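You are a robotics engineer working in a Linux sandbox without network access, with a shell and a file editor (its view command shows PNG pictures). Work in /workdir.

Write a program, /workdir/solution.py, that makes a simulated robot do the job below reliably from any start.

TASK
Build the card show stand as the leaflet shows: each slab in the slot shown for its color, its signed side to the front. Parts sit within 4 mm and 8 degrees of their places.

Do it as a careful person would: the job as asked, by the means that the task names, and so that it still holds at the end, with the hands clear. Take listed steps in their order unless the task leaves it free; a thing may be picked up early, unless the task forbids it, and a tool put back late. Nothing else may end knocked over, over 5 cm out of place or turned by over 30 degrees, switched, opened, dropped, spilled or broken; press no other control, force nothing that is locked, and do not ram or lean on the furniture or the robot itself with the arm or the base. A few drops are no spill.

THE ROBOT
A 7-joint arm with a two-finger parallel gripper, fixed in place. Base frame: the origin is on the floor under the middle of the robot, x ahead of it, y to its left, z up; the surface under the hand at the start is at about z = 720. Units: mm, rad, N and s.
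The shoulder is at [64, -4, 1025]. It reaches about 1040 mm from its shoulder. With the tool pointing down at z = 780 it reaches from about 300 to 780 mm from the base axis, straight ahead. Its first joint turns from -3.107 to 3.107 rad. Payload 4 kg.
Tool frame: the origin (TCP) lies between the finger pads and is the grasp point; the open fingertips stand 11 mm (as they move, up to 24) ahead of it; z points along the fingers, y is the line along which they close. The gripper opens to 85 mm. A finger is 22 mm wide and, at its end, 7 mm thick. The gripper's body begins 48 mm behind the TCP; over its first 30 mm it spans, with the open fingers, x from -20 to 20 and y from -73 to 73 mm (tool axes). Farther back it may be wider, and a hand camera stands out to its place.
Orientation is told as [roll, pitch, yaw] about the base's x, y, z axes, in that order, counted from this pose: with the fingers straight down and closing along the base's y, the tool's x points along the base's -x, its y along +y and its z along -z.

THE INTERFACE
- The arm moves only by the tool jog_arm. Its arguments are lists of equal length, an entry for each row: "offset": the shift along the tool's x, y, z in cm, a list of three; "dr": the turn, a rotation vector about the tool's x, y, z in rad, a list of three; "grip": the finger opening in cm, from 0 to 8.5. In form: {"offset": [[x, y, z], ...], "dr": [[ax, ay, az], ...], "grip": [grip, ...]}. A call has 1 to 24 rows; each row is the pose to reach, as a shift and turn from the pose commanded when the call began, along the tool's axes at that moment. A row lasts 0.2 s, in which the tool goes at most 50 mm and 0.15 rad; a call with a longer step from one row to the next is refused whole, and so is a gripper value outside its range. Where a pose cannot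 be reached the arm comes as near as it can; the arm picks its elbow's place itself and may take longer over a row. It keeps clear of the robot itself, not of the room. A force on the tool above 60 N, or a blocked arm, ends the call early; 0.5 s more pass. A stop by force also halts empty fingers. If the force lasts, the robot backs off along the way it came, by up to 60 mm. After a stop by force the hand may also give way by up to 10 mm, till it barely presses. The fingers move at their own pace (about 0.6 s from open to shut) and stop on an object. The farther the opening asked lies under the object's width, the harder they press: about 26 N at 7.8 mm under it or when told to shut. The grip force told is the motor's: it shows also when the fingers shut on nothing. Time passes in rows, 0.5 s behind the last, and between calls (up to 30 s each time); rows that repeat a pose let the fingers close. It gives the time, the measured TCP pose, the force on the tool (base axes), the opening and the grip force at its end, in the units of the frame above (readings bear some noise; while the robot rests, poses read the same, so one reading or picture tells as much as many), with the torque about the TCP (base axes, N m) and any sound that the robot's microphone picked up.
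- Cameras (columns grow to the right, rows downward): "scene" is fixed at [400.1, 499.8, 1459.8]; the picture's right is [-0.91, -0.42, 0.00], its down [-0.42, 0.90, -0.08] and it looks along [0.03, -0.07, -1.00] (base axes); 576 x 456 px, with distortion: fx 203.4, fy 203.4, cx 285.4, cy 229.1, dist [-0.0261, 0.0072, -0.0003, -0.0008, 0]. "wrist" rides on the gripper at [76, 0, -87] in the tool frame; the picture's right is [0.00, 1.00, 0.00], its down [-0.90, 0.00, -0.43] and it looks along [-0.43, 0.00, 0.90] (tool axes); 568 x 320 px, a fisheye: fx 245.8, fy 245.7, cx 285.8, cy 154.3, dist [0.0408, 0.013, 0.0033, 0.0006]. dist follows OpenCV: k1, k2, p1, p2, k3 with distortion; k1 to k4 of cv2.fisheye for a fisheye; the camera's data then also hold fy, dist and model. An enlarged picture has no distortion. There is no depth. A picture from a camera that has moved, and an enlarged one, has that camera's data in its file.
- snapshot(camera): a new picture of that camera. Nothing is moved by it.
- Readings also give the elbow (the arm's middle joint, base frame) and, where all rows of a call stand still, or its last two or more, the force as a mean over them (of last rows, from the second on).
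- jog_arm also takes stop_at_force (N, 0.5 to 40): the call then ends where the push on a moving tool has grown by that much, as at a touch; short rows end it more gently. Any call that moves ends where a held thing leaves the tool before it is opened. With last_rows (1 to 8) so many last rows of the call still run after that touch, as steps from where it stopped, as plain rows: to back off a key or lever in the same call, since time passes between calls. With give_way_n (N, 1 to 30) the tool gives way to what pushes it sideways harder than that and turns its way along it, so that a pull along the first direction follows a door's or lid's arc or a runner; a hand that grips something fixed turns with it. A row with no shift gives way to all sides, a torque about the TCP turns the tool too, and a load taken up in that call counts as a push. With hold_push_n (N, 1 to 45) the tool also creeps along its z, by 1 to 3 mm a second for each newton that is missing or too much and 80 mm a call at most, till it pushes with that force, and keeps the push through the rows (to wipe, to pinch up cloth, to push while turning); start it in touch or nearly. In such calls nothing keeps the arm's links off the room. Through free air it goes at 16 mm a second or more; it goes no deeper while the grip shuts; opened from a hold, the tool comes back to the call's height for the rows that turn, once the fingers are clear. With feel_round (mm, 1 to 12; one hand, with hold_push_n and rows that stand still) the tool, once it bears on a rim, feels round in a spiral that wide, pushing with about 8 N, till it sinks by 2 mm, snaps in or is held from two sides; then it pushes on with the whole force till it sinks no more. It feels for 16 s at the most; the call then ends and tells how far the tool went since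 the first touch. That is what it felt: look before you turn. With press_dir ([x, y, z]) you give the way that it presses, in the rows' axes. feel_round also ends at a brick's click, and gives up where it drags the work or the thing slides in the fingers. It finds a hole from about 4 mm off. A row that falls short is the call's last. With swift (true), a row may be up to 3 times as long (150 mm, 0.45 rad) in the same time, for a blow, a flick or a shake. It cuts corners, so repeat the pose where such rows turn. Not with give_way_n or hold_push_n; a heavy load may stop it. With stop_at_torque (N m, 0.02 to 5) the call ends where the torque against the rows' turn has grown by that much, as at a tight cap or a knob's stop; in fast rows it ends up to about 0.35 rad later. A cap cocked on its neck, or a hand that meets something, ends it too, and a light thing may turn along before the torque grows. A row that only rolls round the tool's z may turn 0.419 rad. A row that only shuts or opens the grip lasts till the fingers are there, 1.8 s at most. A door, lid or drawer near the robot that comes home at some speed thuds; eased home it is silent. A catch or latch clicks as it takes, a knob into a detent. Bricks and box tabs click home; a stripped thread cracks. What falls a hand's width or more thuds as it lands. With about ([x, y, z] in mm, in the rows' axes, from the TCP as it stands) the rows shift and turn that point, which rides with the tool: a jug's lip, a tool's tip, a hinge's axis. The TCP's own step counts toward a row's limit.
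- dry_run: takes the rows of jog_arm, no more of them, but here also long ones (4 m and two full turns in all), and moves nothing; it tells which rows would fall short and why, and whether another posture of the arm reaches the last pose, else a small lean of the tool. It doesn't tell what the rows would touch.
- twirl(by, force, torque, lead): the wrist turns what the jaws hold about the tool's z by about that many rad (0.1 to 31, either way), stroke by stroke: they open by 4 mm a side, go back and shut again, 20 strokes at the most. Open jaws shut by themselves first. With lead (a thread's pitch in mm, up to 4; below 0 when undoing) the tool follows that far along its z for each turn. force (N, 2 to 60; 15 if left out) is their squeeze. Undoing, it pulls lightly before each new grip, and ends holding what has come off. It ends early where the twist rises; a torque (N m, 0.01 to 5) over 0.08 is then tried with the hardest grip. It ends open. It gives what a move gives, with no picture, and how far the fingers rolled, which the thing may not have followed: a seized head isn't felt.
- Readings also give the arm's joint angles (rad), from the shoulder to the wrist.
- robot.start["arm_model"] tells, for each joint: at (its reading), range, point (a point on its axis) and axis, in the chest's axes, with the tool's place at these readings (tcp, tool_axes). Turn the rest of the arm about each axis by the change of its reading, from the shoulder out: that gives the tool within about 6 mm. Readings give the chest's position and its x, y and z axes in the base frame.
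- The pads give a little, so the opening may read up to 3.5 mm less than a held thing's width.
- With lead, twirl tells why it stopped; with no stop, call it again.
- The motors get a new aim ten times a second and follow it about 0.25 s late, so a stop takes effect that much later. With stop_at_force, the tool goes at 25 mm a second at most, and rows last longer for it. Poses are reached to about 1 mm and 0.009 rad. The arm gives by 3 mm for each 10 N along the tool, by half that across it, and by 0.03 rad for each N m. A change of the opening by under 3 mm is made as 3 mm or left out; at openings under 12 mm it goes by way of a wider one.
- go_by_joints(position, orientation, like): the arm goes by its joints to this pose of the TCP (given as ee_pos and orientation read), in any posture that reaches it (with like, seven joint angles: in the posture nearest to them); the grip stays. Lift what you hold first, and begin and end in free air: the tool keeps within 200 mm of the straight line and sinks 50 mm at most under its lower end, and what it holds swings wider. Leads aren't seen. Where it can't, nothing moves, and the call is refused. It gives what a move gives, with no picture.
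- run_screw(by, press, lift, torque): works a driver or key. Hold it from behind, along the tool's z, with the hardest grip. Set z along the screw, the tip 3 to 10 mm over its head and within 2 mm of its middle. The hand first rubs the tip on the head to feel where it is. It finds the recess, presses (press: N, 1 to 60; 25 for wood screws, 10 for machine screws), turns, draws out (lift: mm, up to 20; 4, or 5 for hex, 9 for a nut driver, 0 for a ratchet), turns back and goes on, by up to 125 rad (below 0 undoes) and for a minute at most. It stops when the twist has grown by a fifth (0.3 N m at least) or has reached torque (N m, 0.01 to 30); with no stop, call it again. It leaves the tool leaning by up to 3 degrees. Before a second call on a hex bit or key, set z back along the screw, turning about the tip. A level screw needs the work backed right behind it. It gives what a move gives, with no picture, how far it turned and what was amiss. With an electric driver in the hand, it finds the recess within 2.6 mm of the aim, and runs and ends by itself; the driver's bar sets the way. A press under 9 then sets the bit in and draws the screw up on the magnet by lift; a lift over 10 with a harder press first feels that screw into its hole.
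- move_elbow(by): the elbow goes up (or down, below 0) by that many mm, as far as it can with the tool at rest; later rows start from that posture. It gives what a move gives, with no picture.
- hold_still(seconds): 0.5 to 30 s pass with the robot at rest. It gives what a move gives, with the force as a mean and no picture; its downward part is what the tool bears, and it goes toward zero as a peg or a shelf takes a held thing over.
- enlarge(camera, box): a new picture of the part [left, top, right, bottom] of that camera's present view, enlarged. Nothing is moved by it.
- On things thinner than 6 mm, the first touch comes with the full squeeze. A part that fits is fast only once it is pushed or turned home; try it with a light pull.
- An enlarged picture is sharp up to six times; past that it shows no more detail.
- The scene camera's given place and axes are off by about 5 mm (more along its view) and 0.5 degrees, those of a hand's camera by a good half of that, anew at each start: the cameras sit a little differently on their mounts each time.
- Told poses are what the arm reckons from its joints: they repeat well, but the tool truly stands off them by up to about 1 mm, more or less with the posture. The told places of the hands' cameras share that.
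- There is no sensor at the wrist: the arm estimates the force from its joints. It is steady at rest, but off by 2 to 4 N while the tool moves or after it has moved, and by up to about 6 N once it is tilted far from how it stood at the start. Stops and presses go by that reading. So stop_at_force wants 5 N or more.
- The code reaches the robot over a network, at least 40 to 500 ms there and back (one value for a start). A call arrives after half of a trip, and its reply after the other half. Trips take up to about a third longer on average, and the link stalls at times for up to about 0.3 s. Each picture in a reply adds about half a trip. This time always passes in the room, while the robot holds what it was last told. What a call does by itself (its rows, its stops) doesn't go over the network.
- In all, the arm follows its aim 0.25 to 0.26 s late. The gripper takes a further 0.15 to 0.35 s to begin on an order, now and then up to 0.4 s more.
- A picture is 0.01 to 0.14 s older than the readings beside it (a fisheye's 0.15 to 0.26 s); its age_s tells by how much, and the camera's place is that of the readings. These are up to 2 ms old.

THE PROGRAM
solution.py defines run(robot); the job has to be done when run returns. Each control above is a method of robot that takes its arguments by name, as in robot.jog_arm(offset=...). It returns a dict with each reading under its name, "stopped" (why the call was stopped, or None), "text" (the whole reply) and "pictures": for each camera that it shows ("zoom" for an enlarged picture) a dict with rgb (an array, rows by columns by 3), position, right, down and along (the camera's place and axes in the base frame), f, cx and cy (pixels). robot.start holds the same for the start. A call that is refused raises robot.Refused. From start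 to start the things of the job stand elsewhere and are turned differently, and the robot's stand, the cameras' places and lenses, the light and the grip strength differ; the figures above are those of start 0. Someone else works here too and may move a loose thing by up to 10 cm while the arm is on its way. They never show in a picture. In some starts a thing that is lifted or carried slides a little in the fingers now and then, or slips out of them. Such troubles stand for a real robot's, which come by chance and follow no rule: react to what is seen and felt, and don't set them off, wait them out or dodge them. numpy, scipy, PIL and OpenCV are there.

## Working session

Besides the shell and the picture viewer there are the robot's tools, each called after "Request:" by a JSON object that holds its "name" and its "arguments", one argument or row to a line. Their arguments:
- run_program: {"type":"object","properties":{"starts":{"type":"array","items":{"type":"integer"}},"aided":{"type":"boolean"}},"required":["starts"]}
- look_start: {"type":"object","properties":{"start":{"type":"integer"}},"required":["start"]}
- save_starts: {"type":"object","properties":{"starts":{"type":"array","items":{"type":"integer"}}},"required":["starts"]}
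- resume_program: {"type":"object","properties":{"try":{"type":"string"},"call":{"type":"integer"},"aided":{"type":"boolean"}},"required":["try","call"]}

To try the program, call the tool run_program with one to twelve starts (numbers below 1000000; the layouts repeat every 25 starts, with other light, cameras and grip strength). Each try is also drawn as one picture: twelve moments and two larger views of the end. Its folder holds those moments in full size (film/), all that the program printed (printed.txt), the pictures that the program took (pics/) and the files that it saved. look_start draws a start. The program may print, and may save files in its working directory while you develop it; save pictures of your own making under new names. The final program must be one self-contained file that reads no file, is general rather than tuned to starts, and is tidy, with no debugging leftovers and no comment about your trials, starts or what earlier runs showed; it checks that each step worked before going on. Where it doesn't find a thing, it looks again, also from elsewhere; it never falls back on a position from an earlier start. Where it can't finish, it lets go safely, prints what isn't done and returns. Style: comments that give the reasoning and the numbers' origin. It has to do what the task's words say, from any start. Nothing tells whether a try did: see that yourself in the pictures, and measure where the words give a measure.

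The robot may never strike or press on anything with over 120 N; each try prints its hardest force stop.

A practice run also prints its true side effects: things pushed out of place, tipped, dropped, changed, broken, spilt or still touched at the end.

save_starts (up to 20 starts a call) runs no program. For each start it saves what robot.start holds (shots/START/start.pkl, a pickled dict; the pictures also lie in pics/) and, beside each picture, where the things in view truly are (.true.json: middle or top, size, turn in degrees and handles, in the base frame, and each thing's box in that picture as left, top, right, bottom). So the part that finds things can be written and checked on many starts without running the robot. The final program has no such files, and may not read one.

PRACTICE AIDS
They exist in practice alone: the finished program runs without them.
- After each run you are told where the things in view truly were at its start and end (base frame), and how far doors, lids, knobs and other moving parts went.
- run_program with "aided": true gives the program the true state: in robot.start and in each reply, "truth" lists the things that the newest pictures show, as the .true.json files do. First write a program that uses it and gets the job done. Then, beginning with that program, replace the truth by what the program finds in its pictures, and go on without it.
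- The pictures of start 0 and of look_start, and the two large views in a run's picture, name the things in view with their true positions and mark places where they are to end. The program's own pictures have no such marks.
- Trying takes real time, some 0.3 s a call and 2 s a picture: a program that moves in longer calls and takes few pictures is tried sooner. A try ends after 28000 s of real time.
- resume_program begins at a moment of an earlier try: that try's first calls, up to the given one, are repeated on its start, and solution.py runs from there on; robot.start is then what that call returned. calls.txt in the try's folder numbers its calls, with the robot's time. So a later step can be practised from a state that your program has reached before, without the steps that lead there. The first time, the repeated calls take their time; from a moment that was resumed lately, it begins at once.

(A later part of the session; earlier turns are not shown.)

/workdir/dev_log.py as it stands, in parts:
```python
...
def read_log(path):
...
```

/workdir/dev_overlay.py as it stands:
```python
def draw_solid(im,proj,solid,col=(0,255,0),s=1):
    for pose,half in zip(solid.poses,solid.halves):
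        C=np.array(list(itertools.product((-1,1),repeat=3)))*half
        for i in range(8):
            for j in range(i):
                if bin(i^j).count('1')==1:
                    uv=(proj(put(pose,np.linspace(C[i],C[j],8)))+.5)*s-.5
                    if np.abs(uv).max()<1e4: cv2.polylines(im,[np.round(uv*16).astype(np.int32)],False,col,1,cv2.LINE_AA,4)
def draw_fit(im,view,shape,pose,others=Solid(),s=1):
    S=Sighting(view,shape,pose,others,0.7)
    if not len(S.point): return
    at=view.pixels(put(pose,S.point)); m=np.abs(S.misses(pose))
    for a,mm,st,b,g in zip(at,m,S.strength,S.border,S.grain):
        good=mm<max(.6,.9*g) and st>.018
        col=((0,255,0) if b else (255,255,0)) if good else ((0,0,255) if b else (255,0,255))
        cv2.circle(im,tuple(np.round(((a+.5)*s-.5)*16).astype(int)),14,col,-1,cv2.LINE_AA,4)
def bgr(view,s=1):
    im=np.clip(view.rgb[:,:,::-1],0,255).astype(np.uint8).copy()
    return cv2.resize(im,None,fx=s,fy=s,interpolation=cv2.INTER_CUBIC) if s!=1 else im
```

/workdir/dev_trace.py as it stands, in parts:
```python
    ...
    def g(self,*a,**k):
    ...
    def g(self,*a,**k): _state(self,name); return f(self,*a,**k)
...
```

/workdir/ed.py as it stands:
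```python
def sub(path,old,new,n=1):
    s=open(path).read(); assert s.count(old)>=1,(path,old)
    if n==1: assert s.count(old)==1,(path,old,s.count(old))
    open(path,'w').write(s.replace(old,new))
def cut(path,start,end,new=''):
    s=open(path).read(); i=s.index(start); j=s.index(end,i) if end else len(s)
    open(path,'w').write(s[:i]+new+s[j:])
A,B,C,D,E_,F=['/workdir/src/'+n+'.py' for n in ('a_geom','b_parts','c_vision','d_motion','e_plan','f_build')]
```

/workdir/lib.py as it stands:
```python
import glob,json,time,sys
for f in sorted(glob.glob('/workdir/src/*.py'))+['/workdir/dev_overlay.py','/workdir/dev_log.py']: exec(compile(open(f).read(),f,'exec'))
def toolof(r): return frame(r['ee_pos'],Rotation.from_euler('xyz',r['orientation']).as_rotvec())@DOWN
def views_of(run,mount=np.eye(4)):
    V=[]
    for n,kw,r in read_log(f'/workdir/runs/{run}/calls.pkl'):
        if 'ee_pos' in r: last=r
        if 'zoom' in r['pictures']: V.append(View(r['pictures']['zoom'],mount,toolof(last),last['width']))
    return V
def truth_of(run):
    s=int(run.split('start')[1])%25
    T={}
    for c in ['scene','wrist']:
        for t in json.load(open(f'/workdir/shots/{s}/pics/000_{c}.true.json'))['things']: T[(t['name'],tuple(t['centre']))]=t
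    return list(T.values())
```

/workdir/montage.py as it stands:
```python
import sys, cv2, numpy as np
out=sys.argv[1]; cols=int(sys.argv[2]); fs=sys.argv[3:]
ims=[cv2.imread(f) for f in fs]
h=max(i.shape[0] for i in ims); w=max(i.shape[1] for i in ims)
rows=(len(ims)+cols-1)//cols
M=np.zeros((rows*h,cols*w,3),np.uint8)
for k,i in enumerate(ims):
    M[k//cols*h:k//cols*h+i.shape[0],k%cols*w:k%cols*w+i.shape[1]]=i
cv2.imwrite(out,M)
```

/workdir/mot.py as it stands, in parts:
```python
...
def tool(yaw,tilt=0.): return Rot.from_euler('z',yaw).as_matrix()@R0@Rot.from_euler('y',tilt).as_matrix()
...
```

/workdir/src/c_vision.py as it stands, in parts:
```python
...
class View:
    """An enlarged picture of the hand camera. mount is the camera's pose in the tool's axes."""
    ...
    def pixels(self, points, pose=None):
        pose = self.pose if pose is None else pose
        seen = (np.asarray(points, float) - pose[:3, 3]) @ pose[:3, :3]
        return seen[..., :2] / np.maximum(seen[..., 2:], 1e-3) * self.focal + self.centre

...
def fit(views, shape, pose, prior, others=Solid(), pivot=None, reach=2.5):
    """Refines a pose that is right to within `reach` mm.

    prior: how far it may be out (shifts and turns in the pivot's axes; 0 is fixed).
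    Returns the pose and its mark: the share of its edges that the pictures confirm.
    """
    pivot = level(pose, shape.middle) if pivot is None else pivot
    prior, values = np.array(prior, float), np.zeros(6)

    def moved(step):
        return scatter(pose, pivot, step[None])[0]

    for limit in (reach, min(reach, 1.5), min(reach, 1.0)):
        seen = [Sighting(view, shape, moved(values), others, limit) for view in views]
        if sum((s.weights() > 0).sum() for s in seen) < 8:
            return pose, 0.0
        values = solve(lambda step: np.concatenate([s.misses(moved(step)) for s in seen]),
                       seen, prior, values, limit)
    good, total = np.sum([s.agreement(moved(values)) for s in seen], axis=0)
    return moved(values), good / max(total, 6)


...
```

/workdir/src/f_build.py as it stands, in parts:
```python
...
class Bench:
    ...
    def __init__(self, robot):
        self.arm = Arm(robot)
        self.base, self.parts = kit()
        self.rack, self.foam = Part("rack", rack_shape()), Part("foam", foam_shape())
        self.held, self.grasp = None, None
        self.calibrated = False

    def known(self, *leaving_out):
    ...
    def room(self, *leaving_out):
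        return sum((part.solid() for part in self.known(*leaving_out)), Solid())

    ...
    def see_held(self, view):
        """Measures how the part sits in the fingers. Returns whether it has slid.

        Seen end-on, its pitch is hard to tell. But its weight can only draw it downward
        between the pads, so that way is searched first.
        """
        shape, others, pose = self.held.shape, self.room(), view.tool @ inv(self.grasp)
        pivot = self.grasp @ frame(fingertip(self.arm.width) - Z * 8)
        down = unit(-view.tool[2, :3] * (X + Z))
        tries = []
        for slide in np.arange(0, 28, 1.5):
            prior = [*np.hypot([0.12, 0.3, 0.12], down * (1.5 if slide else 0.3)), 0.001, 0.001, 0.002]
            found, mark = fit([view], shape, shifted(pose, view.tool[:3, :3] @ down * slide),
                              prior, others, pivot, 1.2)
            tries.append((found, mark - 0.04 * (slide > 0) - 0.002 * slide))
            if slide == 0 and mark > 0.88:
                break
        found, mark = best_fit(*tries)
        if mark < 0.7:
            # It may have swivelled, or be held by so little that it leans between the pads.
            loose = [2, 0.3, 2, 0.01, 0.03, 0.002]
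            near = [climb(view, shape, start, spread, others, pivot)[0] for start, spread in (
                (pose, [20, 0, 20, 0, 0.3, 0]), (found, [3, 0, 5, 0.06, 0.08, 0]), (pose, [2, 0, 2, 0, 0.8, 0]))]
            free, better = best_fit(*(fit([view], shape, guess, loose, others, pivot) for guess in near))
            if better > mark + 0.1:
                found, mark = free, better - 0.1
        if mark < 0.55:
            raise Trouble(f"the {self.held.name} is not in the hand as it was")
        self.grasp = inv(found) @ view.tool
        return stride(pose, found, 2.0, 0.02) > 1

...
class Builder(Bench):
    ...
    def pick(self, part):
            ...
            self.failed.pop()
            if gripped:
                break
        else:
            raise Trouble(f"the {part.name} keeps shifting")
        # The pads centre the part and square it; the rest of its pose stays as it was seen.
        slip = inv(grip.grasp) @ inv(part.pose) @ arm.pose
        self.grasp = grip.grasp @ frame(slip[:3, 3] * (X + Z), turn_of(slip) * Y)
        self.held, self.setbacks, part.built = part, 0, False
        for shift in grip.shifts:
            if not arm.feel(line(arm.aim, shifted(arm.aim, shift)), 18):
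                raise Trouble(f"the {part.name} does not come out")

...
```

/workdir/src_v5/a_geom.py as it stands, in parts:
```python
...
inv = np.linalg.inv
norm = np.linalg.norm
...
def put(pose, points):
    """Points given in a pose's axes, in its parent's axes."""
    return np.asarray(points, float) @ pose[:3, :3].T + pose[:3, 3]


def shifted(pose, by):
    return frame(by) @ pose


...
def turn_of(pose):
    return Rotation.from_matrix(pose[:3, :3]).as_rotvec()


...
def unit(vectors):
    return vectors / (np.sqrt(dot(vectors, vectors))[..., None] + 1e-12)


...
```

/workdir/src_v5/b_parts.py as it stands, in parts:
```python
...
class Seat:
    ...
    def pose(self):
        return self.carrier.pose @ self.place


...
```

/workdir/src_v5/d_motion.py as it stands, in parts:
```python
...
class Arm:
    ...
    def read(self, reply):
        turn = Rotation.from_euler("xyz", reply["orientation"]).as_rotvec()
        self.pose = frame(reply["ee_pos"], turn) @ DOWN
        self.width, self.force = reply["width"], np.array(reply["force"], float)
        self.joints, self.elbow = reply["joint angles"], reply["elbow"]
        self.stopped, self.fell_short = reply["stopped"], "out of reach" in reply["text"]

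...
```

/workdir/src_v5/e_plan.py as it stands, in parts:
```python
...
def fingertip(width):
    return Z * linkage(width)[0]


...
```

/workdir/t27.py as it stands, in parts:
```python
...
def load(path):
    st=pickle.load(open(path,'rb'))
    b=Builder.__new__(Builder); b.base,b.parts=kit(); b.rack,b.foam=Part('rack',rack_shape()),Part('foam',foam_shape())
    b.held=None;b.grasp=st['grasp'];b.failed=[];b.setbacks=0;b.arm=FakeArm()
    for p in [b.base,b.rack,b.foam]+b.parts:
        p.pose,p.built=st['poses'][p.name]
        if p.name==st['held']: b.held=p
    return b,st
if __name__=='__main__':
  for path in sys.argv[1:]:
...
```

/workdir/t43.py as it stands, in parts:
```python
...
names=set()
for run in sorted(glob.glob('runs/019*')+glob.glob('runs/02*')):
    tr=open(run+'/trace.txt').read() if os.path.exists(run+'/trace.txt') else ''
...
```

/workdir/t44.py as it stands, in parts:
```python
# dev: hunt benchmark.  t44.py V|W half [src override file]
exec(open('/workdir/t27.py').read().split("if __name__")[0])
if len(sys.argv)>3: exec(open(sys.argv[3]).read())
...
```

```bash
cd /workdir && sed -n '/#584/,$p' runs/025_start82/trace.txt | sed 's/array//g' | cut -c1-190 | head -120
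```

```text
 1119 #584 check_parts lost: red slab  cpu 3
 1119 #584 find_standing lost: red slab  cpu 2
 1119 #584   hunt slab red (([808.97,  67.67, 779.97]), ([-0.73,  0.6 ,  0.32])) 0.73
 1180 #604   hunt slab red (([808.89,  68.16, 780.5 ]), ([-0.73,  0.6 ,  0.33])) 0.83
 1180 #604 find_fallen res:809,68,781/-39/71  cpu 27
 1180 #604 survey rat:704,152,733/141/0 fot:296,599,729/140/0 res:809,68,781/-39/71 yes:704,235,793/141/0  cpu 33
 1180 #604   plan red slab open 26 [ 0.  0. 65.] [([ 0.,  0., 28.])] down 0.54 cpu 62
 1222 #609 see_loose red slab [-0.1 -0.8  0. ] [-10   0  -2] sre:1.00 cpu 0
 1231 #615 see_loose red slab [-0.1 -0.5 -0.1] [-4  0 -1] sre:1.00 cpu 0
 1244 #623 pick red slab w 6.4 at [-0.  0. 96.] tool z [-0.23  0.   -0.97] q [580.07   0.9   -2.22   1.4 ]  cpu 63
 1251 #627 see_joint held [10.1 -0.5  1.6] [  -3 -197   -2] stand [-0.2  0.2 -0.2] [-2 -1 -1] sre:0.80 bwa:0.90 cpu 1
 1255 #630 see_joint held [-0.  -0.1 -0.1] [-1  0 -2] stand [-0.5 -0.   0.2] [-1  0 -1] sre:0.82 bwa:0.87 cpu 1
 1261 #632 carry to stand roll 0.11/0.17 depth 11.2 down 0.90 q [594.94   1.22  -0.8   -0.46] j [-0.32  1.16 -0.97]  cpu 3
 1261 #633 see_joint held [-0.  -0.1 -0. ] [-1  0 -2] stand [-0.   0.3  0.2] [1 1 0] sre:0.82 bwa:0.90 cpu 1
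 1267 #637   cut short  F [-0.1 -7.3 34.5] w 6.4 [ -6.7  -5.9 -22.8] [ 13 -14  -2] []
 1269 #638   cut short stopped in row 5: the force on the tool changed by as much a F [-1.7 -0.6 -1.2] w 6.4 [ -1.9  -2.1 -11.1] [16 -4 -3] []
 1270 #640 see_joint held [-0.  -0.1  0.6] [-1  0 -2] stand [0.2 0.5 0.1] [ 0  0 -2] sre:0.86 bwa:0.89 cpu 1
 1278 #645   cut short stopped in row 4: the force on the tool changed by as much a F [-1.5 -1.9  0.1] w 6.4 [ -7.   -3.7 -24.2] [ 22 -12  -8] []
 1280 #647 see_joint held [ 0.  -0.   0.1] [ 0  0 -1] stand [ 0.1 -0.3 -0.2] [0 0 2] sre:0.88 bwa:0.90 cpu 1
 1288 #652   cut short stopped in row 5: the force on the tool changed by as much a F [-0.8 -1.  -1.2] w 6.4 [ -7.3  -4.6 -19.4] [ 39 -25 -12] []
 1290 #654 see_joint held [-0.   0.2  0. ] [0 0 0] stand [-0.4 -0.1 -0. ] [ 0  0 -2] sre:0.89 bwa:0.93 cpu 0
 1298 #659   cut short stopped in row 7: the force on the tool changed by as much a F [ 1.   0.3 -0.3] w 6.4 [-1.7 -1.4 -6.2] [ 41 -30 -13] []
 1299 #661 see_joint held [-0.  -0.1 -0. ] [0 0 0] stand [0.1 0.1 0.1] [0 0 2] sre:0.86 bwa:0.91 cpu 0
 1307 #666   cut short stopped in row 4: the force on the tool changed by as much a F [ 0.9 -0.3 -0.6] w 6.4 [ -5.7  -0.8 -12. ] [ 38 -29  -9] []
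 1308 #668 see_joint held [-0.  -0.1 -0. ] [-1  0 -1] stand [-0.1  0.2  0. ] [0 0 0] sre:0.88 bwa:0.89 cpu 1
 1317 #673   cut short stopped in row 7: the force on the tool changed by as much a F [ 2.   0.3 -0.1] w 6.4 [-2.2 -0.  -4.2] [ 39 -31  -8] []
 1319 #675 see_joint held [ 0.   0.2 -0. ] [1 0 0] stand [ 0.1 -0.1 -0.3] [ 0 -1 -1] sre:0.88 bwa:0.92 cpu 0
 1327 #680   cut short stopped in row 7: the force on the tool changed by as much a F [ 1.5 -0.1 -1. ] w 6.4 [-2.2 -0.8 -4.9] [ 40 -32  -9] []
 1328 #682 see_joint held [-0.  0.  0.] [0 0 0] stand [-0.1 -0.1  0.3] [0 0 0] sre:0.90 bwa:0.89 cpu 0
 1336 #687   cut short stopped in row 4: the force on the tool changed by as much a F [-0.5 -1.3 -1.8] w 6.4 [ -6.   -1.1 -12.8] [ 36 -23 -11] []
 1337 #688 TROUBLE in insert the red slab does not go in sre:0.90 bwa:0.89 w 6.4 F [-0.6, -1.4, -2.1] 
 1344 #693 see_joint held [-0.   0.  -0.1] [1 0 1] stand [ 0.3  0.1 -0.1] [ 0 -1  0] sre:0.88 bwa:0.85 cpu 0
 1349 #695 carry to stand roll 0.11/0.17 depth 11.2 down 0.89 q [586.42   1.18  -0.74  -0.5 ] j [-0.31  1.12 -0.9 ]  cpu 1
 1349 #696 see_joint held [-0.  -0.1 -0. ] [-1  0 -1] stand [-0.2  0.   0.1] [0 1 0] sre:0.90 bwa:0.92 cpu 0
 1357 #701   cut short stopped in row 7: the force on the tool changed by as much a F [-0.7  0.8 -2.5] w 6.4 [-2.  -0.8 -4.9] [ 33 -28  -8] []
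 1358 #703 see_joint held [-0.1  0.1 -0. ] [1 0 1] stand [-0.   0.1  0. ] [0 0 0] sre:0.88 bwa:0.91 cpu 0
 1367 #708   cut short stopped in row 8: the force on the tool changed by as much a F [ 1.   0.  -0.5] w 6.4 [-1.8 -0.3 -4.3] [ 37 -33  -9] []
 1368 #710 see_joint held [-0. -0. -0.] [0 0 0] stand [ 0.2 -0.1 -0.2] [0 0 1] sre:0.88 bwa:0.92 cpu 1
 1376 #714   cut short stopped in row 7: the force on the tool changed by as much a F [ 1.1 -0.4 -2.2] w 6.4 [-2.7  0.3 -5.3] [ 35 -34 -10] []
 1377 #716 see_joint held [-0.   0.1 -0. ] [0 0 0] stand [ 0.  -0.   0.2] [0 0 0] sre:0.88 bwa:0.93 cpu 1
 1385 #721   cut short stopped in row 4: the force on the tool changed by as much a F [ 0.8  1.9 -0.7] w 6.4 [ -4.7  -1.7 -12.4] [ 37 -34 -12] []
 1387 #723 see_joint held [ 0.  0. -0.] [0 0 0] stand [ 0.1 -0.1 -0.2] [ 0  0 -2] sre:0.89 bwa:0.90 cpu 0
 1393 #727   cut short stopped in row 4: the force on the tool changed by as much a F [ 1.1  0.3 -1.4] w 6.4 [ -5.1  -0.5 -12.3] [ 36 -35 -14] []
 1394 #729 see_joint held [-0.  -0.1 -0. ] [-1  0 -1] stand [-0.3  0.2  0.2] [0 0 2] sre:0.87 bwa:0.91 cpu 1
 1403 #734   cut short stopped in row 8: the force on the tool changed by as much a F [ 0.  -0.7 -3.2] w 6.4 [-1.8 -0.4 -4. ] [ 38 -39  -7] []
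 1403 #734 insert True off [-0.1 -0.5  4.9] F [ 0.  -0.7 -3.2] stopped in row 8: th  cpu 3
 1409 #738 see_built red slab [ 0.5 -0.1 -0.1] [44  4 -6] sre:0.34 cpu 0
 1409 #738 TROUBLE in deliver the red slab is not in its place sre:0.34 w 12.0 F [0.4, 1.3, -1.1] 
 1423 #744   cut short  F [ 0.4 -0.1 -1.7] w 85.2 [-17.    0.5  20.6] [10 58  9] []
 1430 #746 TROUBLE in survey a move was cut short (out of reach) sre:0.34 w 85.2 F [0.2, -0.9, -0.4] 
 1435 #748   can_go False time: 1434.6
ee_pos: [500.6, 348.7, 1039.0]
orientation: [-0.188, -0.417, 2.647]
force: [1.5, 0.4, -0.9]
torque: [0.06, 0.37, 0.0]
width: 85.2
grasp_force: 0.0
joint angl [ 0.29  0.69 -0.31  1.01 -0.26  1.51 -1.04]
 1452 #753   untwist [ 0.29  0.69 -0.31  1.01 -0.26  1.51 -1.04] -> [ 0.55  0.06 -0.16  1.66  0.01  1.43 -0.11] None
 1475 #772 check_parts lost: red slab  cpu 4
 1475 #772 find_standing lost: red slab  cpu 2
 1475 #772   hunt slab red (([524.69, 344.07, 783.19]), ([ 0.81, -0.58,  0.01])) 0.67
 1535 #789   hunt slab red (([524.09, 343.34, 782.78]), ([ 0.82, -0.57,  0.  ])) 0.86
 1535 #789 find_fallen res:524,343,783/-108/90  cpu 34
 1535 #789 survey rat:704,152,733/141/0 fot:296,599,729/140/0 res:524,343,783/-108/90 yes:704,235,793/141/0  cpu 41
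 1535 #789   no grip red slab cpu 14
 1586 #797 push red slab to [594.7 292.9 804.4] F [-0.5 -2.  -1.3]  cpu 37
 1586 #797 TROUBLE in pick the red slab could not be gripped where it was  w 0.0 F [-0.5, -2.0, -1.3] 
 1616 #818 check_parts lost: red slab  cpu 3
 1616 #818 find_standing lost: red slab  cpu 1
 1616 #818   hunt slab red (([449.96, 395.43, 783.7 ]), ([ 0.78, -0.62,  0.04])) 0.51
 1667 #833   hunt slab red (([446.89, 394.63, 782.68]), ([ 0.79, -0.62,  0.  ])) 0.82
 1667 #833 find_fallen res:447,395,783/35/90  cpu 31
 1667 #833 survey rat:704,152,733/141/0 fot:296,599,729/140/0 res:447,395,783/35/90 yes:704,235,793/142/0  cpu 36
 1667 #833   no grip red slab cpu 10
 1714 #840 push red slab to [518.4 336.1 800.4] F [ 0.7  0.3 -1.1]  cpu 36
 1714 #840 TROUBLE in pick the red slab could not be gripped where it was  w 0.0 F [0.7, 0.3, -1.1] 
 1743 #861 check_parts lost: red slab  cpu 4
 1743 #861 find_standing lost: red slab  cpu 2
 1743 #861   hunt slab red (([481.41, 368.63, 792.94]), ([-0.76,  0.46,  0.46])) 0.34
 1793 #876   hunt slab red (([408.18, 422.15, 781.57]), ([ 0.69, -0.63,  0.35])) 0.87
 1793 #876 find_fallen res:408,422,782/-34/69  cpu 31
 1793 #876 survey rat:704,152,733/141/0 fot:296,599,729/140/0 res:408,422,782/-34/69 yes:704,236,793/142/0  cpu 38
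 1793 #876   plan red slab open 26 [ 0.  0. 65.] [([ 0.,  0., 28.])] down 0.92 cpu 20
 1835 #881 see_loose red slab [0.7 0.5 0.9] [ 0 -1  1] sre:1.00 cpu 0
 1844 #887 see_loose red slab [ 0.5  0.3 -1.7] [1 0 0] sre:1.00 cpu 0
 1859 #897 pick red slab w 6.4 at [-12.   0.  63.] tool z [ 0.72  0.   -0.69] q [551.68   0.98  -1.07  -0.49]  cpu 20
 1864 #900 see_joint held [0.2 0.2 0.4] [0 0 0] stand [ 1.   0.2 -0.1] [-1 -1 -2] sre:0.92 bwa:0.89 cpu 0
 1869 #902 carry to stand roll 0.04/0.00 depth 15.0 down 0.69 q [540.53   1.11  -2.39   0.93] j [ 0.78  0.83 -1.87]  cpu 1
 1869 #903 see_joint held [-0.1  0.1  0.1] [ 0  0 -1] stand [-0.   0.1 -0.5] [-1  1 -2] sre:0.93 bwa:0.90 cpu 0
 1875 #906 insert True off [-0.3  0.2  2.7] F [-2.1 -1.2  2. ]   cpu 0
 1883 #910 see_built red slab [ 1.1  0.5 -0.6] [1 0 3] sre:1.00 cpu 0
 1883 #910   plan yellow slab open 26 [ 0.  0. 65.] [([-0.13, -0.13, 28.  ])] down 1.00 cpu 10
 1900 #914 see_loose yellow slab [-0.4 -0.  -0.3] [-1  0 -5] sye:1.00 cpu 0
 1909 #920 see_loose yellow slab [-0.1 -0.3  0. ] [-1  0 -2] sye:1.00 cpu 0
 1921 #928 pick yellow slab w 6.4 at [ -0.   0. 100.] tool z [-0.  0. -1.] q [702.04   1.44  -1.03  -0.  ]  cpu 10
 1931 #932 see_joint held [-0.1 -0.4 -0.4] [0 0 0] stand [-1.2  0.2 -0.2] [1 0 3] sye:1.00 bwa:0.93 cpu 0
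 1937 #934 carry to stand roll 0.11/0.17 depth 11.2 down 0.99 q [573.56   0.95   2.05  -0.06] j [-0.17  0.95  1.95]  cpu 1
 1937 #935 see_joint held [-0.1 -0.  -0.3] [-1  0  1] stand [ 0.5 -0.9  0.3] [-2  0 -1] sye:1.00 bwa:0.93 cpu 0
 1944 #939 insert True off [-0.3  0.3  1.7] F [ 0.3 -0.7  1.8]   cpu 0
 1950 #943 see_built yellow slab [0.9 0.5 0.1] [ 1  0 -3] sye:1.00 cpu 0
 1973 #952 see_built orange slab [-0.5 -0.  -0.4] [ 0  0 -3] sor:1.00 cpu 0
 1973 #952 see_built purple slab [-0.2  0.1 -0.4] [-1 -2 -2] spu:1.00 cpu 0
 1973 #952 see_built green slab [ 0.1  0.2 -0.4] [0 1 1] sgr:0.90 cpu 0
 1973 #952 see_built blue slab [ 0.3 -0.2 -0. ] [-1  0  1] sbl:0.92 cpu 0
 1973 #952 see_built red slab [-0.1 -0.  -0.3] [-5  3  3] sre:0.83 cpu 0
 1973 #952 see_built yellow slab [ 0.4  0.3 -0.1] [-4  1 -1] sye:0.91 cpu 0
 1973 #952 see_built orange slab [ 0.  -0.1 -0.1] [ 2  2 -1] sor:1.00 cpu 0
 1973 #952 see_built purple slab [ 0.3  0.1 -0.2] [2 2 0] spu:1.00 cpu 0
 1973 #952 see_built green slab [0.5 0.2 0.2] [ 6  1 -3] sgr:0.77 cpu 0
 1973 #952 see_built blue slab [ 0.9  0.1 -0.4] [3 0 1] sbl:0.78 cpu 0
 1973 #952 see_built red slab [ 0.5 -0.1  0.1] [-2  2  4] sre:0.78 cpu 0
 1973 #952 see_built yellow slab [-0.4  0.3  0.3] [-1  8  1] sye:0.87 cpu 0
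 1973 #952 inspect ora:-0 pur:-1 gre:-0 blu:-1 red:-5 yel:-4  cpu 3
 1973 #952 done, real 3293 s, cpu 544 s
```

```bash
cd /workdir && python3 montage.py pics/m.jpg 3 runs/025_start82/ov_627_see_joint.jpg runs/025_start82/ov_633_see_joint.jpg runs/025_start82/ov_703_see_joint.jpg; python3 - <<'E'
exec(open('/workdir/lib.py').read())
L=read_log('runs/025_start82/calls.pkl')
for k in (615,623,627,633,637,640,647,703,734):
    for j in range(k,k+2):
        T=L[j][2].get('truth')
        if T: print(j,[(t['centre'],t['yaw'],t['tilt'],t['foot_top_z']) for t in T if 'slab' in t['name'] and t['tilt']>0]); break
E
```

```text
615 [([810.0, 68.0, 780.0], -39.0, 70, [719.0, 840.0])]
623 [([807.0, 69.0, 781.0], -40.0, 70, [719.0, 842.0])]
627 [([461.0, 376.0, 983.0], -34.0, 6, [914.0, 1052.0])]
633 [([462.0, 376.0, 818.0], -32.0, 14, [743.0, 893.0])]
637 [([464.0, 375.0, 818.0], -32.0, 16, [743.0, 894.0])]
640 [([464.0, 374.0, 830.0], -31.0, 20, [753.0, 907.0])]
647 [([458.0, 377.0, 820.0], -31.0, 20, [743.0, 897.0])]
703 [([456.0, 374.0, 829.0], -29.0, 26, [751.0, 907.0])]
734 [([458.0, 373.0, 812.0], -30.0, 27, [734.0, 891.0])]
```

View /workdir/pics/m.jpg

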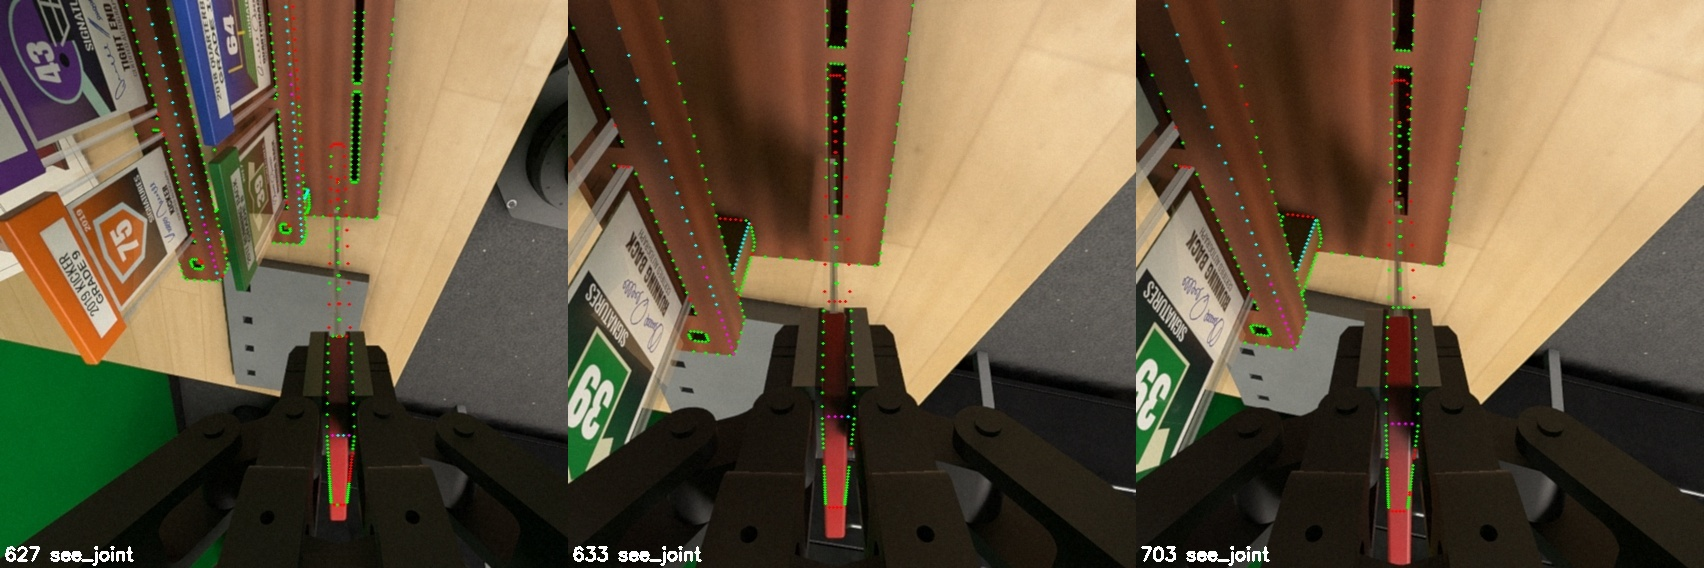

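```bash
cd /workdir && ls runs/025_start82/state_62*; cat > t48.py <<'E'
exec(open('/workdir/t27.py').read().split("if __name__")[0])
import os
def get(path):
    b,st=load(path); L=read_log(os.path.dirname(path)+'/calls.pkl')
    for k,(n,kw,r) in enumerate(L):
        if 'ee_pos' in r: last=r
        if k>st['n'] and 'zoom' in r['pictures']:
            b.arm.width=last['width']; return b,View(r['pictures']['zoom'],st['mount'],toolof(last),last['width'],st['gain']),r.get('truth')
if __name__=='__main__':
  b,v,T=get(sys.argv[1]); shape=b.held.shape; pose=v.tool@inv(b.grasp); room=b.room()
  print(put(pose,shape.middle),np.degrees(np.arccos(pose[2,2])),pose[:3,2],[t for t in T if 'slab' in t['name'] and t['tilt']>0])
  _fit=fit
  def fit(*a,**k):
    r=_fit(*a,**k); d=inv(pose)@r[0]; print('  ',d[:3,3],turn_of(d),'%.2f'%r[1]); return r
  b.see_held(v); p2=v.tool@inv(b.grasp); print(put(p2,shape.middle),p2[:3,2])
  ims=[bgr(v,2) for _ in range(2)]; draw_fit(ims[0],v,shape,pose,room,2); draw_fit(ims[1],v,shape,p2,room,2)
  cv2.imwrite('pics/m.jpg',np.hstack([im[:,400:900] for im in ims+[bgr(v,2)]]))
E
python3 t48.py runs/025_start82/state_626_see_joint.pkl
```

```text
runs/025_start82/state_623_carry.pkl
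runs/025_start82/state_626_see_joint.pkl
runs/025_start82/state_629_see_joint.pkl
[483.07 360.36 989.39] 6.238614888795266 [-0.06 -0.09  0.99] [{'name': 'autograph slab', 'centre': [461.0, 376.0, 983.0], 'size': [80.0, 6.0, 136.0], 'yaw': -34.0, 'tilt': 6, 'foot_top_z': [914.0, 1052.0]}]
   [-0.   -0.32  0.  ] [-0.  0. -0.] 0.47
   [-0.36 -0.18 -4.28] [-0.  0. -0.] 0.63
   [-0.23 -0.19 -4.33] [-0. -0. -0.] 0.65
   [-0.1  -0.2  -4.33] [-0. -0. -0.] 0.63
   [-0.04 -0.19 -4.56] [-0. -0. -0.] 0.54
   [-0.14 -0.21 -8.37] [-0.  0. -0.] 0.57
   [ 0.02 -0.2  -8.32] [-0. -0. -0.] 0.57
   [ 0.17 -0.2  -8.33] [-0. -0. -0.] 0.57
   [ 0.07 -0.27 -9.74] [-0. -0. -0.] 0.51
   [  0.01  -0.32 -13.71] [-0.  0. -0.] 0.35
   [  0.13  -0.3  -14.66] [-0.  0. -0.] 0.37
   [  0.08  -0.35 -16.46] [-0.  0. -0.] 0.30
   [  0.11  -0.31 -17.86] [-0. -0. -0.] 0.27
   [  0.11  -0.3  -19.42] [-0. -0. -0.] 0.27
   [  0.15  -0.27 -20.76] [-0. -0. -0.] 0.25
   [  0.19  -0.31 -22.08] [-0. -0. -0.] 0.28
   [  0.09  -0.32 -24.18] [-0. -0. -0.] 0.30
   [  0.33  -0.3  -24.41] [-0. -0. -0.] 0.26
   [  0.2   -0.31 -26.64] [-0. -0. -0.] 0.18
   [10.1  -0.48  1.58] [-0.  -0.2 -0. ] 0.80
   [-1.84 -0.64 -1.22] [-0.   -0.03 -0.  ] 0.77
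   [31.55 -0.21  5.2 ] [-0.   -0.34 -0.  ] 0.79
[480.24 361.87 989.64] [-0.22  0.02  0.98]
```

View /workdir/pics/m.jpg

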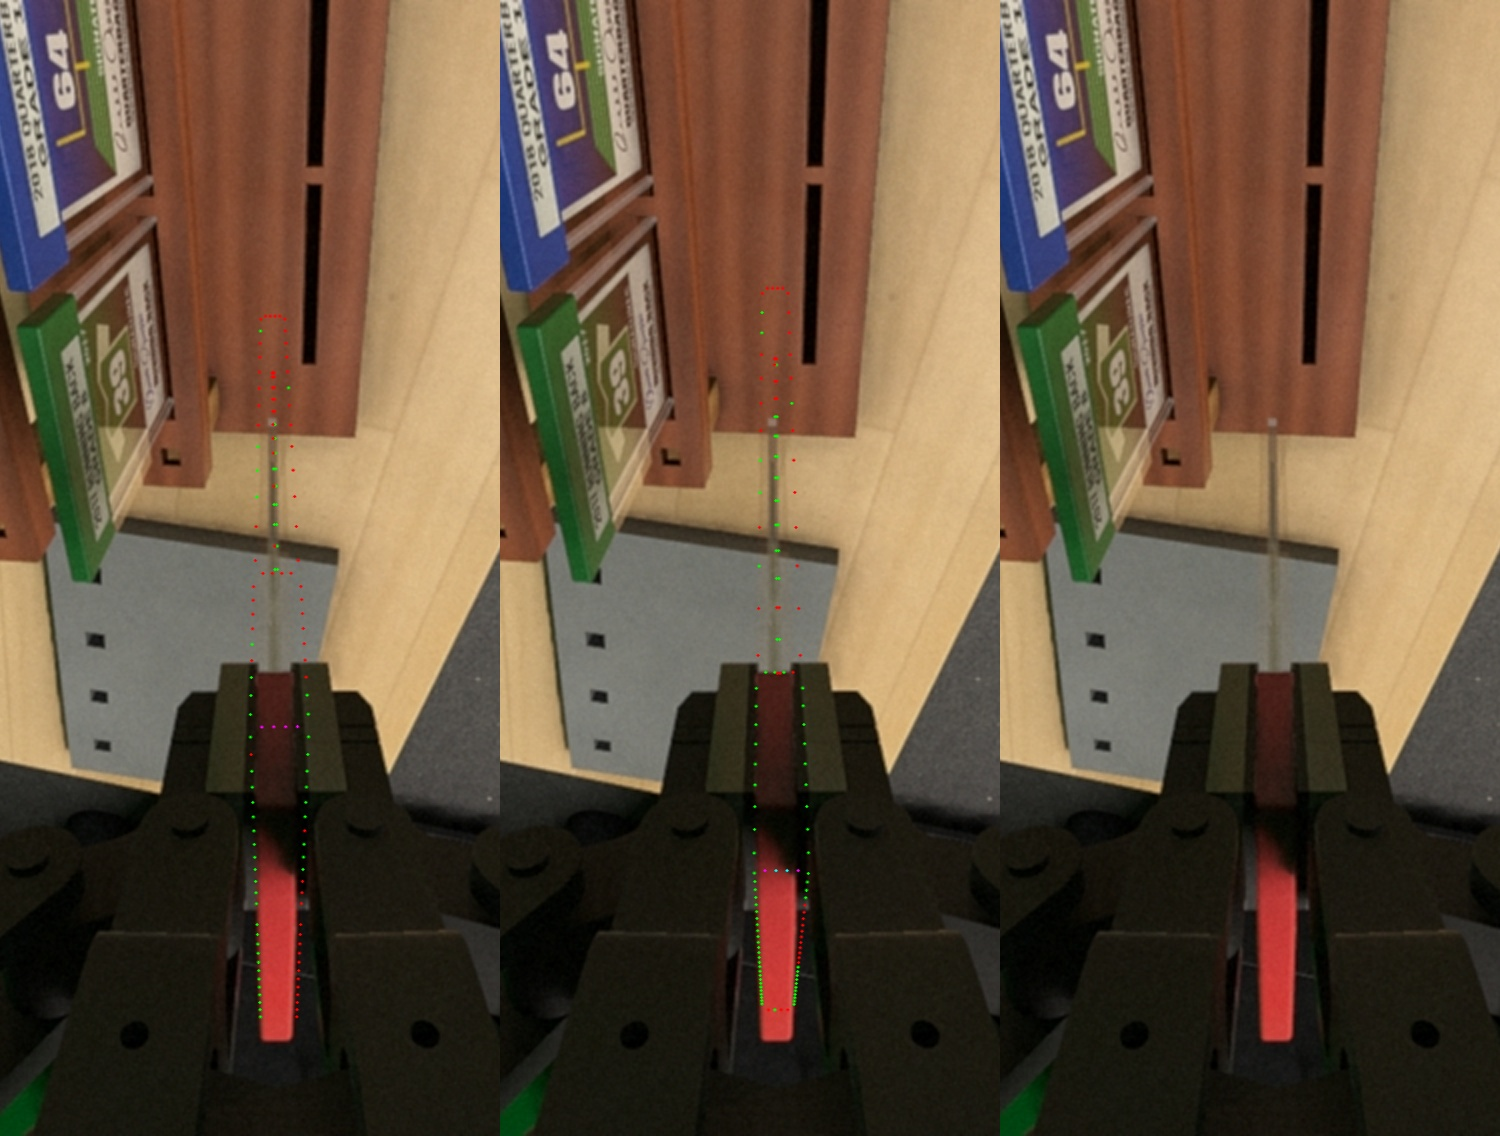

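```bash
cd /workdir && python3 - <<'E'
from ed import *
sub(F,'''        Seen end-on, its pitch is hard to tell. But its weight can only draw it downward
        between the pads, so that way is searched first.
        """''','''        Seen end-on, its pitch is hard to tell. But its weight can only draw it downward
        between the pads, so the ways that were down since the last look are searched first.
        """''')
sub(F,'''        down = unit(-view.tool[2, :3] * (X + Z))
        tries = []
        for slide in np.arange(0, 28, 1.5):
            prior''','''        now, then = (unit(-tool[2, :3] * (X + Z)) for tool in (view.tool, self.last_hold))
        downs = unit(np.linspace(now, then, 1 + round(norm(now - then) / 0.15)))
        self.last_hold, tries = view.tool, []
        for slide, down in [(0, now), *itertools.product(np.arange(1.5, 34, 1.5), downs)]:
            prior''')
sub(F,"(pose, [20, 0, 20, 0, 0.3, 0])","(pose, [30, 0, 30, 0, 0.3, 0])")
sub(F,'''        self.held, self.grasp = None, None
''','''        self.held, self.grasp = None, None
        self.last_hold = None     # the tool's pose when the grasp was last measured
''')
sub(F,'''        self.held, self.setbacks, part.built = part, 0, False
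''','''        self.held, self.last_hold, self.setbacks, part.built = part, arm.pose, 0, False
''')
E
cat > t49.py <<'E'
# dev: see_held benchmark on logs
exec(open('/workdir/t27.py').read().split("if __name__")[0])
import os
tot=0
for run in sorted(glob.glob('runs/022*')+glob.glob('runs/025*')+glob.glob('runs/019*'))[int(sys.argv[1])::2]:
    if run.endswith('022_start51'): continue
    L=read_log(run+'/calls.pkl'); tools={}
    for k,(n,kw,r) in enumerate(L):
        if 'ee_pos' in r: last=r
        tools[k]=last
    zooms=[k for k,l in enumerate(L) if 'zoom' in l[2]['pictures']]
    for path in sorted(glob.glob(run+'/state*see_joint*')):
        b,st=load(path); ks=[k for k in zooms if k>st['n']]
        if not ks: continue
        k=ks[0]; prev=[j for j in zooms if j<k][-1]; r=L[k][2]
        v=View(r['pictures']['zoom'],st['mount'],toolof(tools[k]),tools[k]['width'],st['gain']); b.arm.width=tools[k]['width']; b.last_hold=toolof(tools[prev])
        shape=b.held.shape; p0=v.tool@inv(b.grasp); g0=b.grasp
        T=[t for t in r.get('truth') or [] if shape.kind in t['name']]
        if not T: continue
        t=min(T,key=lambda t:norm(t['centre']-put(p0,shape.middle)))
        try: b.see_held(v); msg=''
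        except Trouble as e: msg='TROUBLE'
        p=v.tool@inv(b.grasp); e0,e=(norm(t['centre']-put(q,shape.middle)) for q in (p0,p)); tot+=1
        dt=abs(np.degrees(np.arccos(min(1,p[2,2])))-t['tilt'])
        if e>3 or e0>4 or msg or dt>2: print(path[5:-14],shape.kind,'before %.1f after %.1f tilt err %.1f'%(e0,e,dt),msg,flush=True)
print(tot)
E
python3 t49.py 0 > o1.txt & python3 t49.py 1 > o2.txt; wait; sort o1.txt o2.txt
```

```text
019_start54/state_148 post before 1.7 after 7.4 tilt err 0.1 
022_start57/state_297 post before 5.8 after 6.0 tilt err 0.1 
022_start57/state_300 post before 6.4 after 3.3 tilt err 0.2 
022_start57/state_303 post before 3.4 after 3.4 tilt err 0.2 
022_start57/state_448 slab before 7.3 after 0.9 tilt err 0.2 
022_start57/state_454 slab before 5.8 after 0.5 tilt err 0.0 
022_start57/state_460 slab before 7.4 after 1.1 tilt err 0.3 
022_start57/state_598 slab before 3.4 after 3.2 tilt err 0.3 
022_start57/state_601 slab before 3.0 after 3.0 tilt err 0.3 
022_start58/state_136 rail before 4.5 after 0.8 tilt err 0.3 
022_start60/state_603 slab before 26.7 after 7.3 tilt err 0.4 
025_start77/state_736 rail before 5.5 after 0.1 tilt err 0.0 
025_start77/state_781 slab before 13.6 after 1.5 tilt err 0.2 
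025_start80/state_075 post before 30.6 after 30.6 tilt err 1.7 TROUBLE
025_start80/state_139 post before 17.9 after 0.6 tilt err 0.4 
025_start82/state_516 slab before 34.4 after 49.9 tilt err 6.8 
025_start82/state_519 slab before 43.7 after 43.5 tilt err 37.8 
025_start82/state_525 slab before 44.3 after 44.1 tilt err 40.6 
025_start82/state_531 slab before 44.6 after 44.6 tilt err 40.5 
025_start82/state_537 slab before 44.9 after 45.0 tilt err 40.4 
025_start82/state_545 slab before 45.1 after 45.1 tilt err 47.8 
025_start82/state_548 slab before 47.0 after 47.1 tilt err 51.9 
025_start82/state_626 slab before 27.8 after 1.5 tilt err 0.2 
025_start82/state_629 slab before 25.3 after 25.3 tilt err 7.9 
025_start82/state_632 slab before 24.7 after 24.6 tilt err 7.9 
025_start82/state_639 slab before 27.7 after 27.5 tilt err 12.8 
025_start82/state_646 slab before 28.7 after 28.7 tilt err 12.0 
025_start82/state_653 slab before 30.4 after 30.4 tilt err 17.3 
025_start82/state_660 slab before 31.0 after 30.9 tilt err 17.4 
025_start82/state_667 slab before 30.8 after 30.8 tilt err 17.5 
025_start82/state_674 slab before 30.4 after 30.4 tilt err 17.2 
025_start82/state_681 slab before 30.3 after 30.2 tilt err 17.3 
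025_start82/state_692 slab before 30.7 after 30.7 tilt err 17.3 
025_start82/state_695 slab before 30.1 after 30.1 tilt err 17.3 
025_start82/state_702 slab before 30.7 after 30.6 tilt err 17.2 
025_start82/state_709 slab before 30.4 after 30.4 tilt err 17.4 
025_start82/state_715 slab before 30.6 after 30.6 tilt err 17.4 
025_start82/state_722 slab before 30.2 after 30.2 tilt err 17.4 
025_start82/state_728 slab before 30.2 after 30.2 tilt err 17.4 
025_start84/state_481 slab before 11.4 after 0.8 tilt err 0.1 
025_start84/state_735 slab before 13.6 after 4.6 tilt err 0.7 
025_start84/state_738 slab before 4.9 after 4.9 tilt err 0.3 
025_start84/state_741 slab before 5.3 after 5.5 tilt err 0.4 
322
339
```

```bash
cd /workdir && cat > t48.py <<'E'
exec(open('/workdir/t27.py').read().split("if __name__")[0])
import os
def get(path):
    b,st=load(path); L=read_log(os.path.dirname(path)+'/calls.pkl'); prev=None
    for k,(n,kw,r) in enumerate(L):
        if 'ee_pos' in r: last=r
        if 'zoom' in r['pictures']:
            if k>st['n']:
                b.arm.width=last['width']; b.last_hold=prev; return b,View(r['pictures']['zoom'],st['mount'],toolof(last),last['width'],st['gain']),r.get('truth')
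            prev=toolof(last)
if __name__=='__main__':
  rows=[]
  for a in sys.argv[1:]:
    b,v,T=get('runs/%s_see_joint.pkl'%a); shape=b.held.shape; pose=v.tool@inv(b.grasp); room=b.room(); g=b.grasp
    t=min([t for t in T if shape.kind in t['name']],key=lambda t:norm(t['centre']-put(pose,shape.middle)))
    tr=shifted(pose,t['centre']-put(pose,shape.middle))
    print(a,'w',b.arm.width,'grasp tip',put(g,fingertip(b.arm.width)),g[:3,2],'true shift (tool)',v.tool[:3,:3].T@(tr-pose)[:3,3],'tilt',t['tilt'],np.degrees(np.arccos(pose[2,2])),'down now/then',-v.tool[2,:3],-b.last_hold[2,:3])
    print('  mark at truth %.2f, nominal %.2f'%tuple(fit([v],shape,q,[1,.3,1,.001,.001,.002],room,g,1.2)[1] for q in (tr,pose)))
    try: b.see_held(v)
    except Trouble as e: print(e)
    p2=v.tool@inv(b.grasp); print('  found shift (tool)',v.tool[:3,:3].T@(put(p2,shape.middle)-put(pose,shape.middle)),turn_of(inv(pose)@p2),'%.2f'%fit([v],shape,p2,[.1,.1,.1,.001,.001,.002],room,g,1.2)[1])
    ims=[bgr(v) for _ in range(2)]; draw_fit(ims[0],v,shape,tr,room); draw_fit(ims[1],v,shape,p2,room)
    c=int(np.clip(v.pixels(put(tr,shape.core))[0],100,468))
    rows.append(np.hstack([im[:,c-100:c+100] for im in ims]))
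  cv2.imwrite('pics/m.jpg',np.hstack(rows))
E
python3 t48.py 019_start54/state_148 022_start60/state_603 025_start80/state_075 025_start82/state_516 025_start84/state_735
```

```text
019_start54/state_148 w 19.9 grasp tip [-3.79  0.   57.55] [ 0.82  0.   -0.57] true shift (tool) [-1.3   0.05 -1.15] tilt 0 0.08718942620933971 down now/then [0.82 0.   0.57] [-0.57 -0.    0.82]
  mark at truth 0.84, nominal 0.84
  found shift (tool) [-2.23  0.04  6.14] [ 0.  0. -0.] 0.85
022_start60/state_603 w 6.4 grasp tip [-0.34  0.   99.75] [ 0.  0. -1.] true shift (tool) [ 1.37  0.6  26.63] tilt 5 4.659975329436956 down now/then [-0.01 -0.08  1.  ] [0.   0.02 1.  ]
  mark at truth 0.85, nominal 0.52
  found shift (tool) [-0.14 -0.26 33.71] [-0. -0.  0.] 0.94
025_start80/state_075 w 19.9 grasp tip [ 0.    0.2  79.31] [-0. -0. -1.] true shift (tool) [16.84 -1.14 25.53] tilt 2 0.3086522102371894 down now/then [-0. -0.  1.] [0. 0. 1.]
  mark at truth 0.55, nominal 0.07
the left tall post is not in the hand as it was
  found shift (tool) [0. 0. 0.] [ 0. -0.  0.] 0.05
025_start82/state_516 w 6.4 grasp tip [ 1.81  0.   99.76] [ 0.1   0.   -0.99] true shift (tool) [13.36 -2.22 31.61] tilt 11 6.105639796976699 down now/then [ 0.1  -0.11  0.99] [0.1  0.   0.99]
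  mark at truth 0.59, nominal 0.52
  found shift (tool) [-18.89   0.1   -6.46] [-0.    0.29 -0.  ] 0.82
025_start84/state_735 w 6.4 grasp tip [  0.31  -0.   107.9 ] [-0.01  0.   -1.  ] true shift (tool) [-3.69 -0.02 13.09] tilt 5 4.299319612118069 down now/then [0.01 0.07 1.  ] [ 0.01 -0.03  1.  ]
  mark at truth 0.91, nominal 0.72
  found shift (tool) [ 0.06  0.07 10.4 ] [ 0. -0.  0.] 0.87
```

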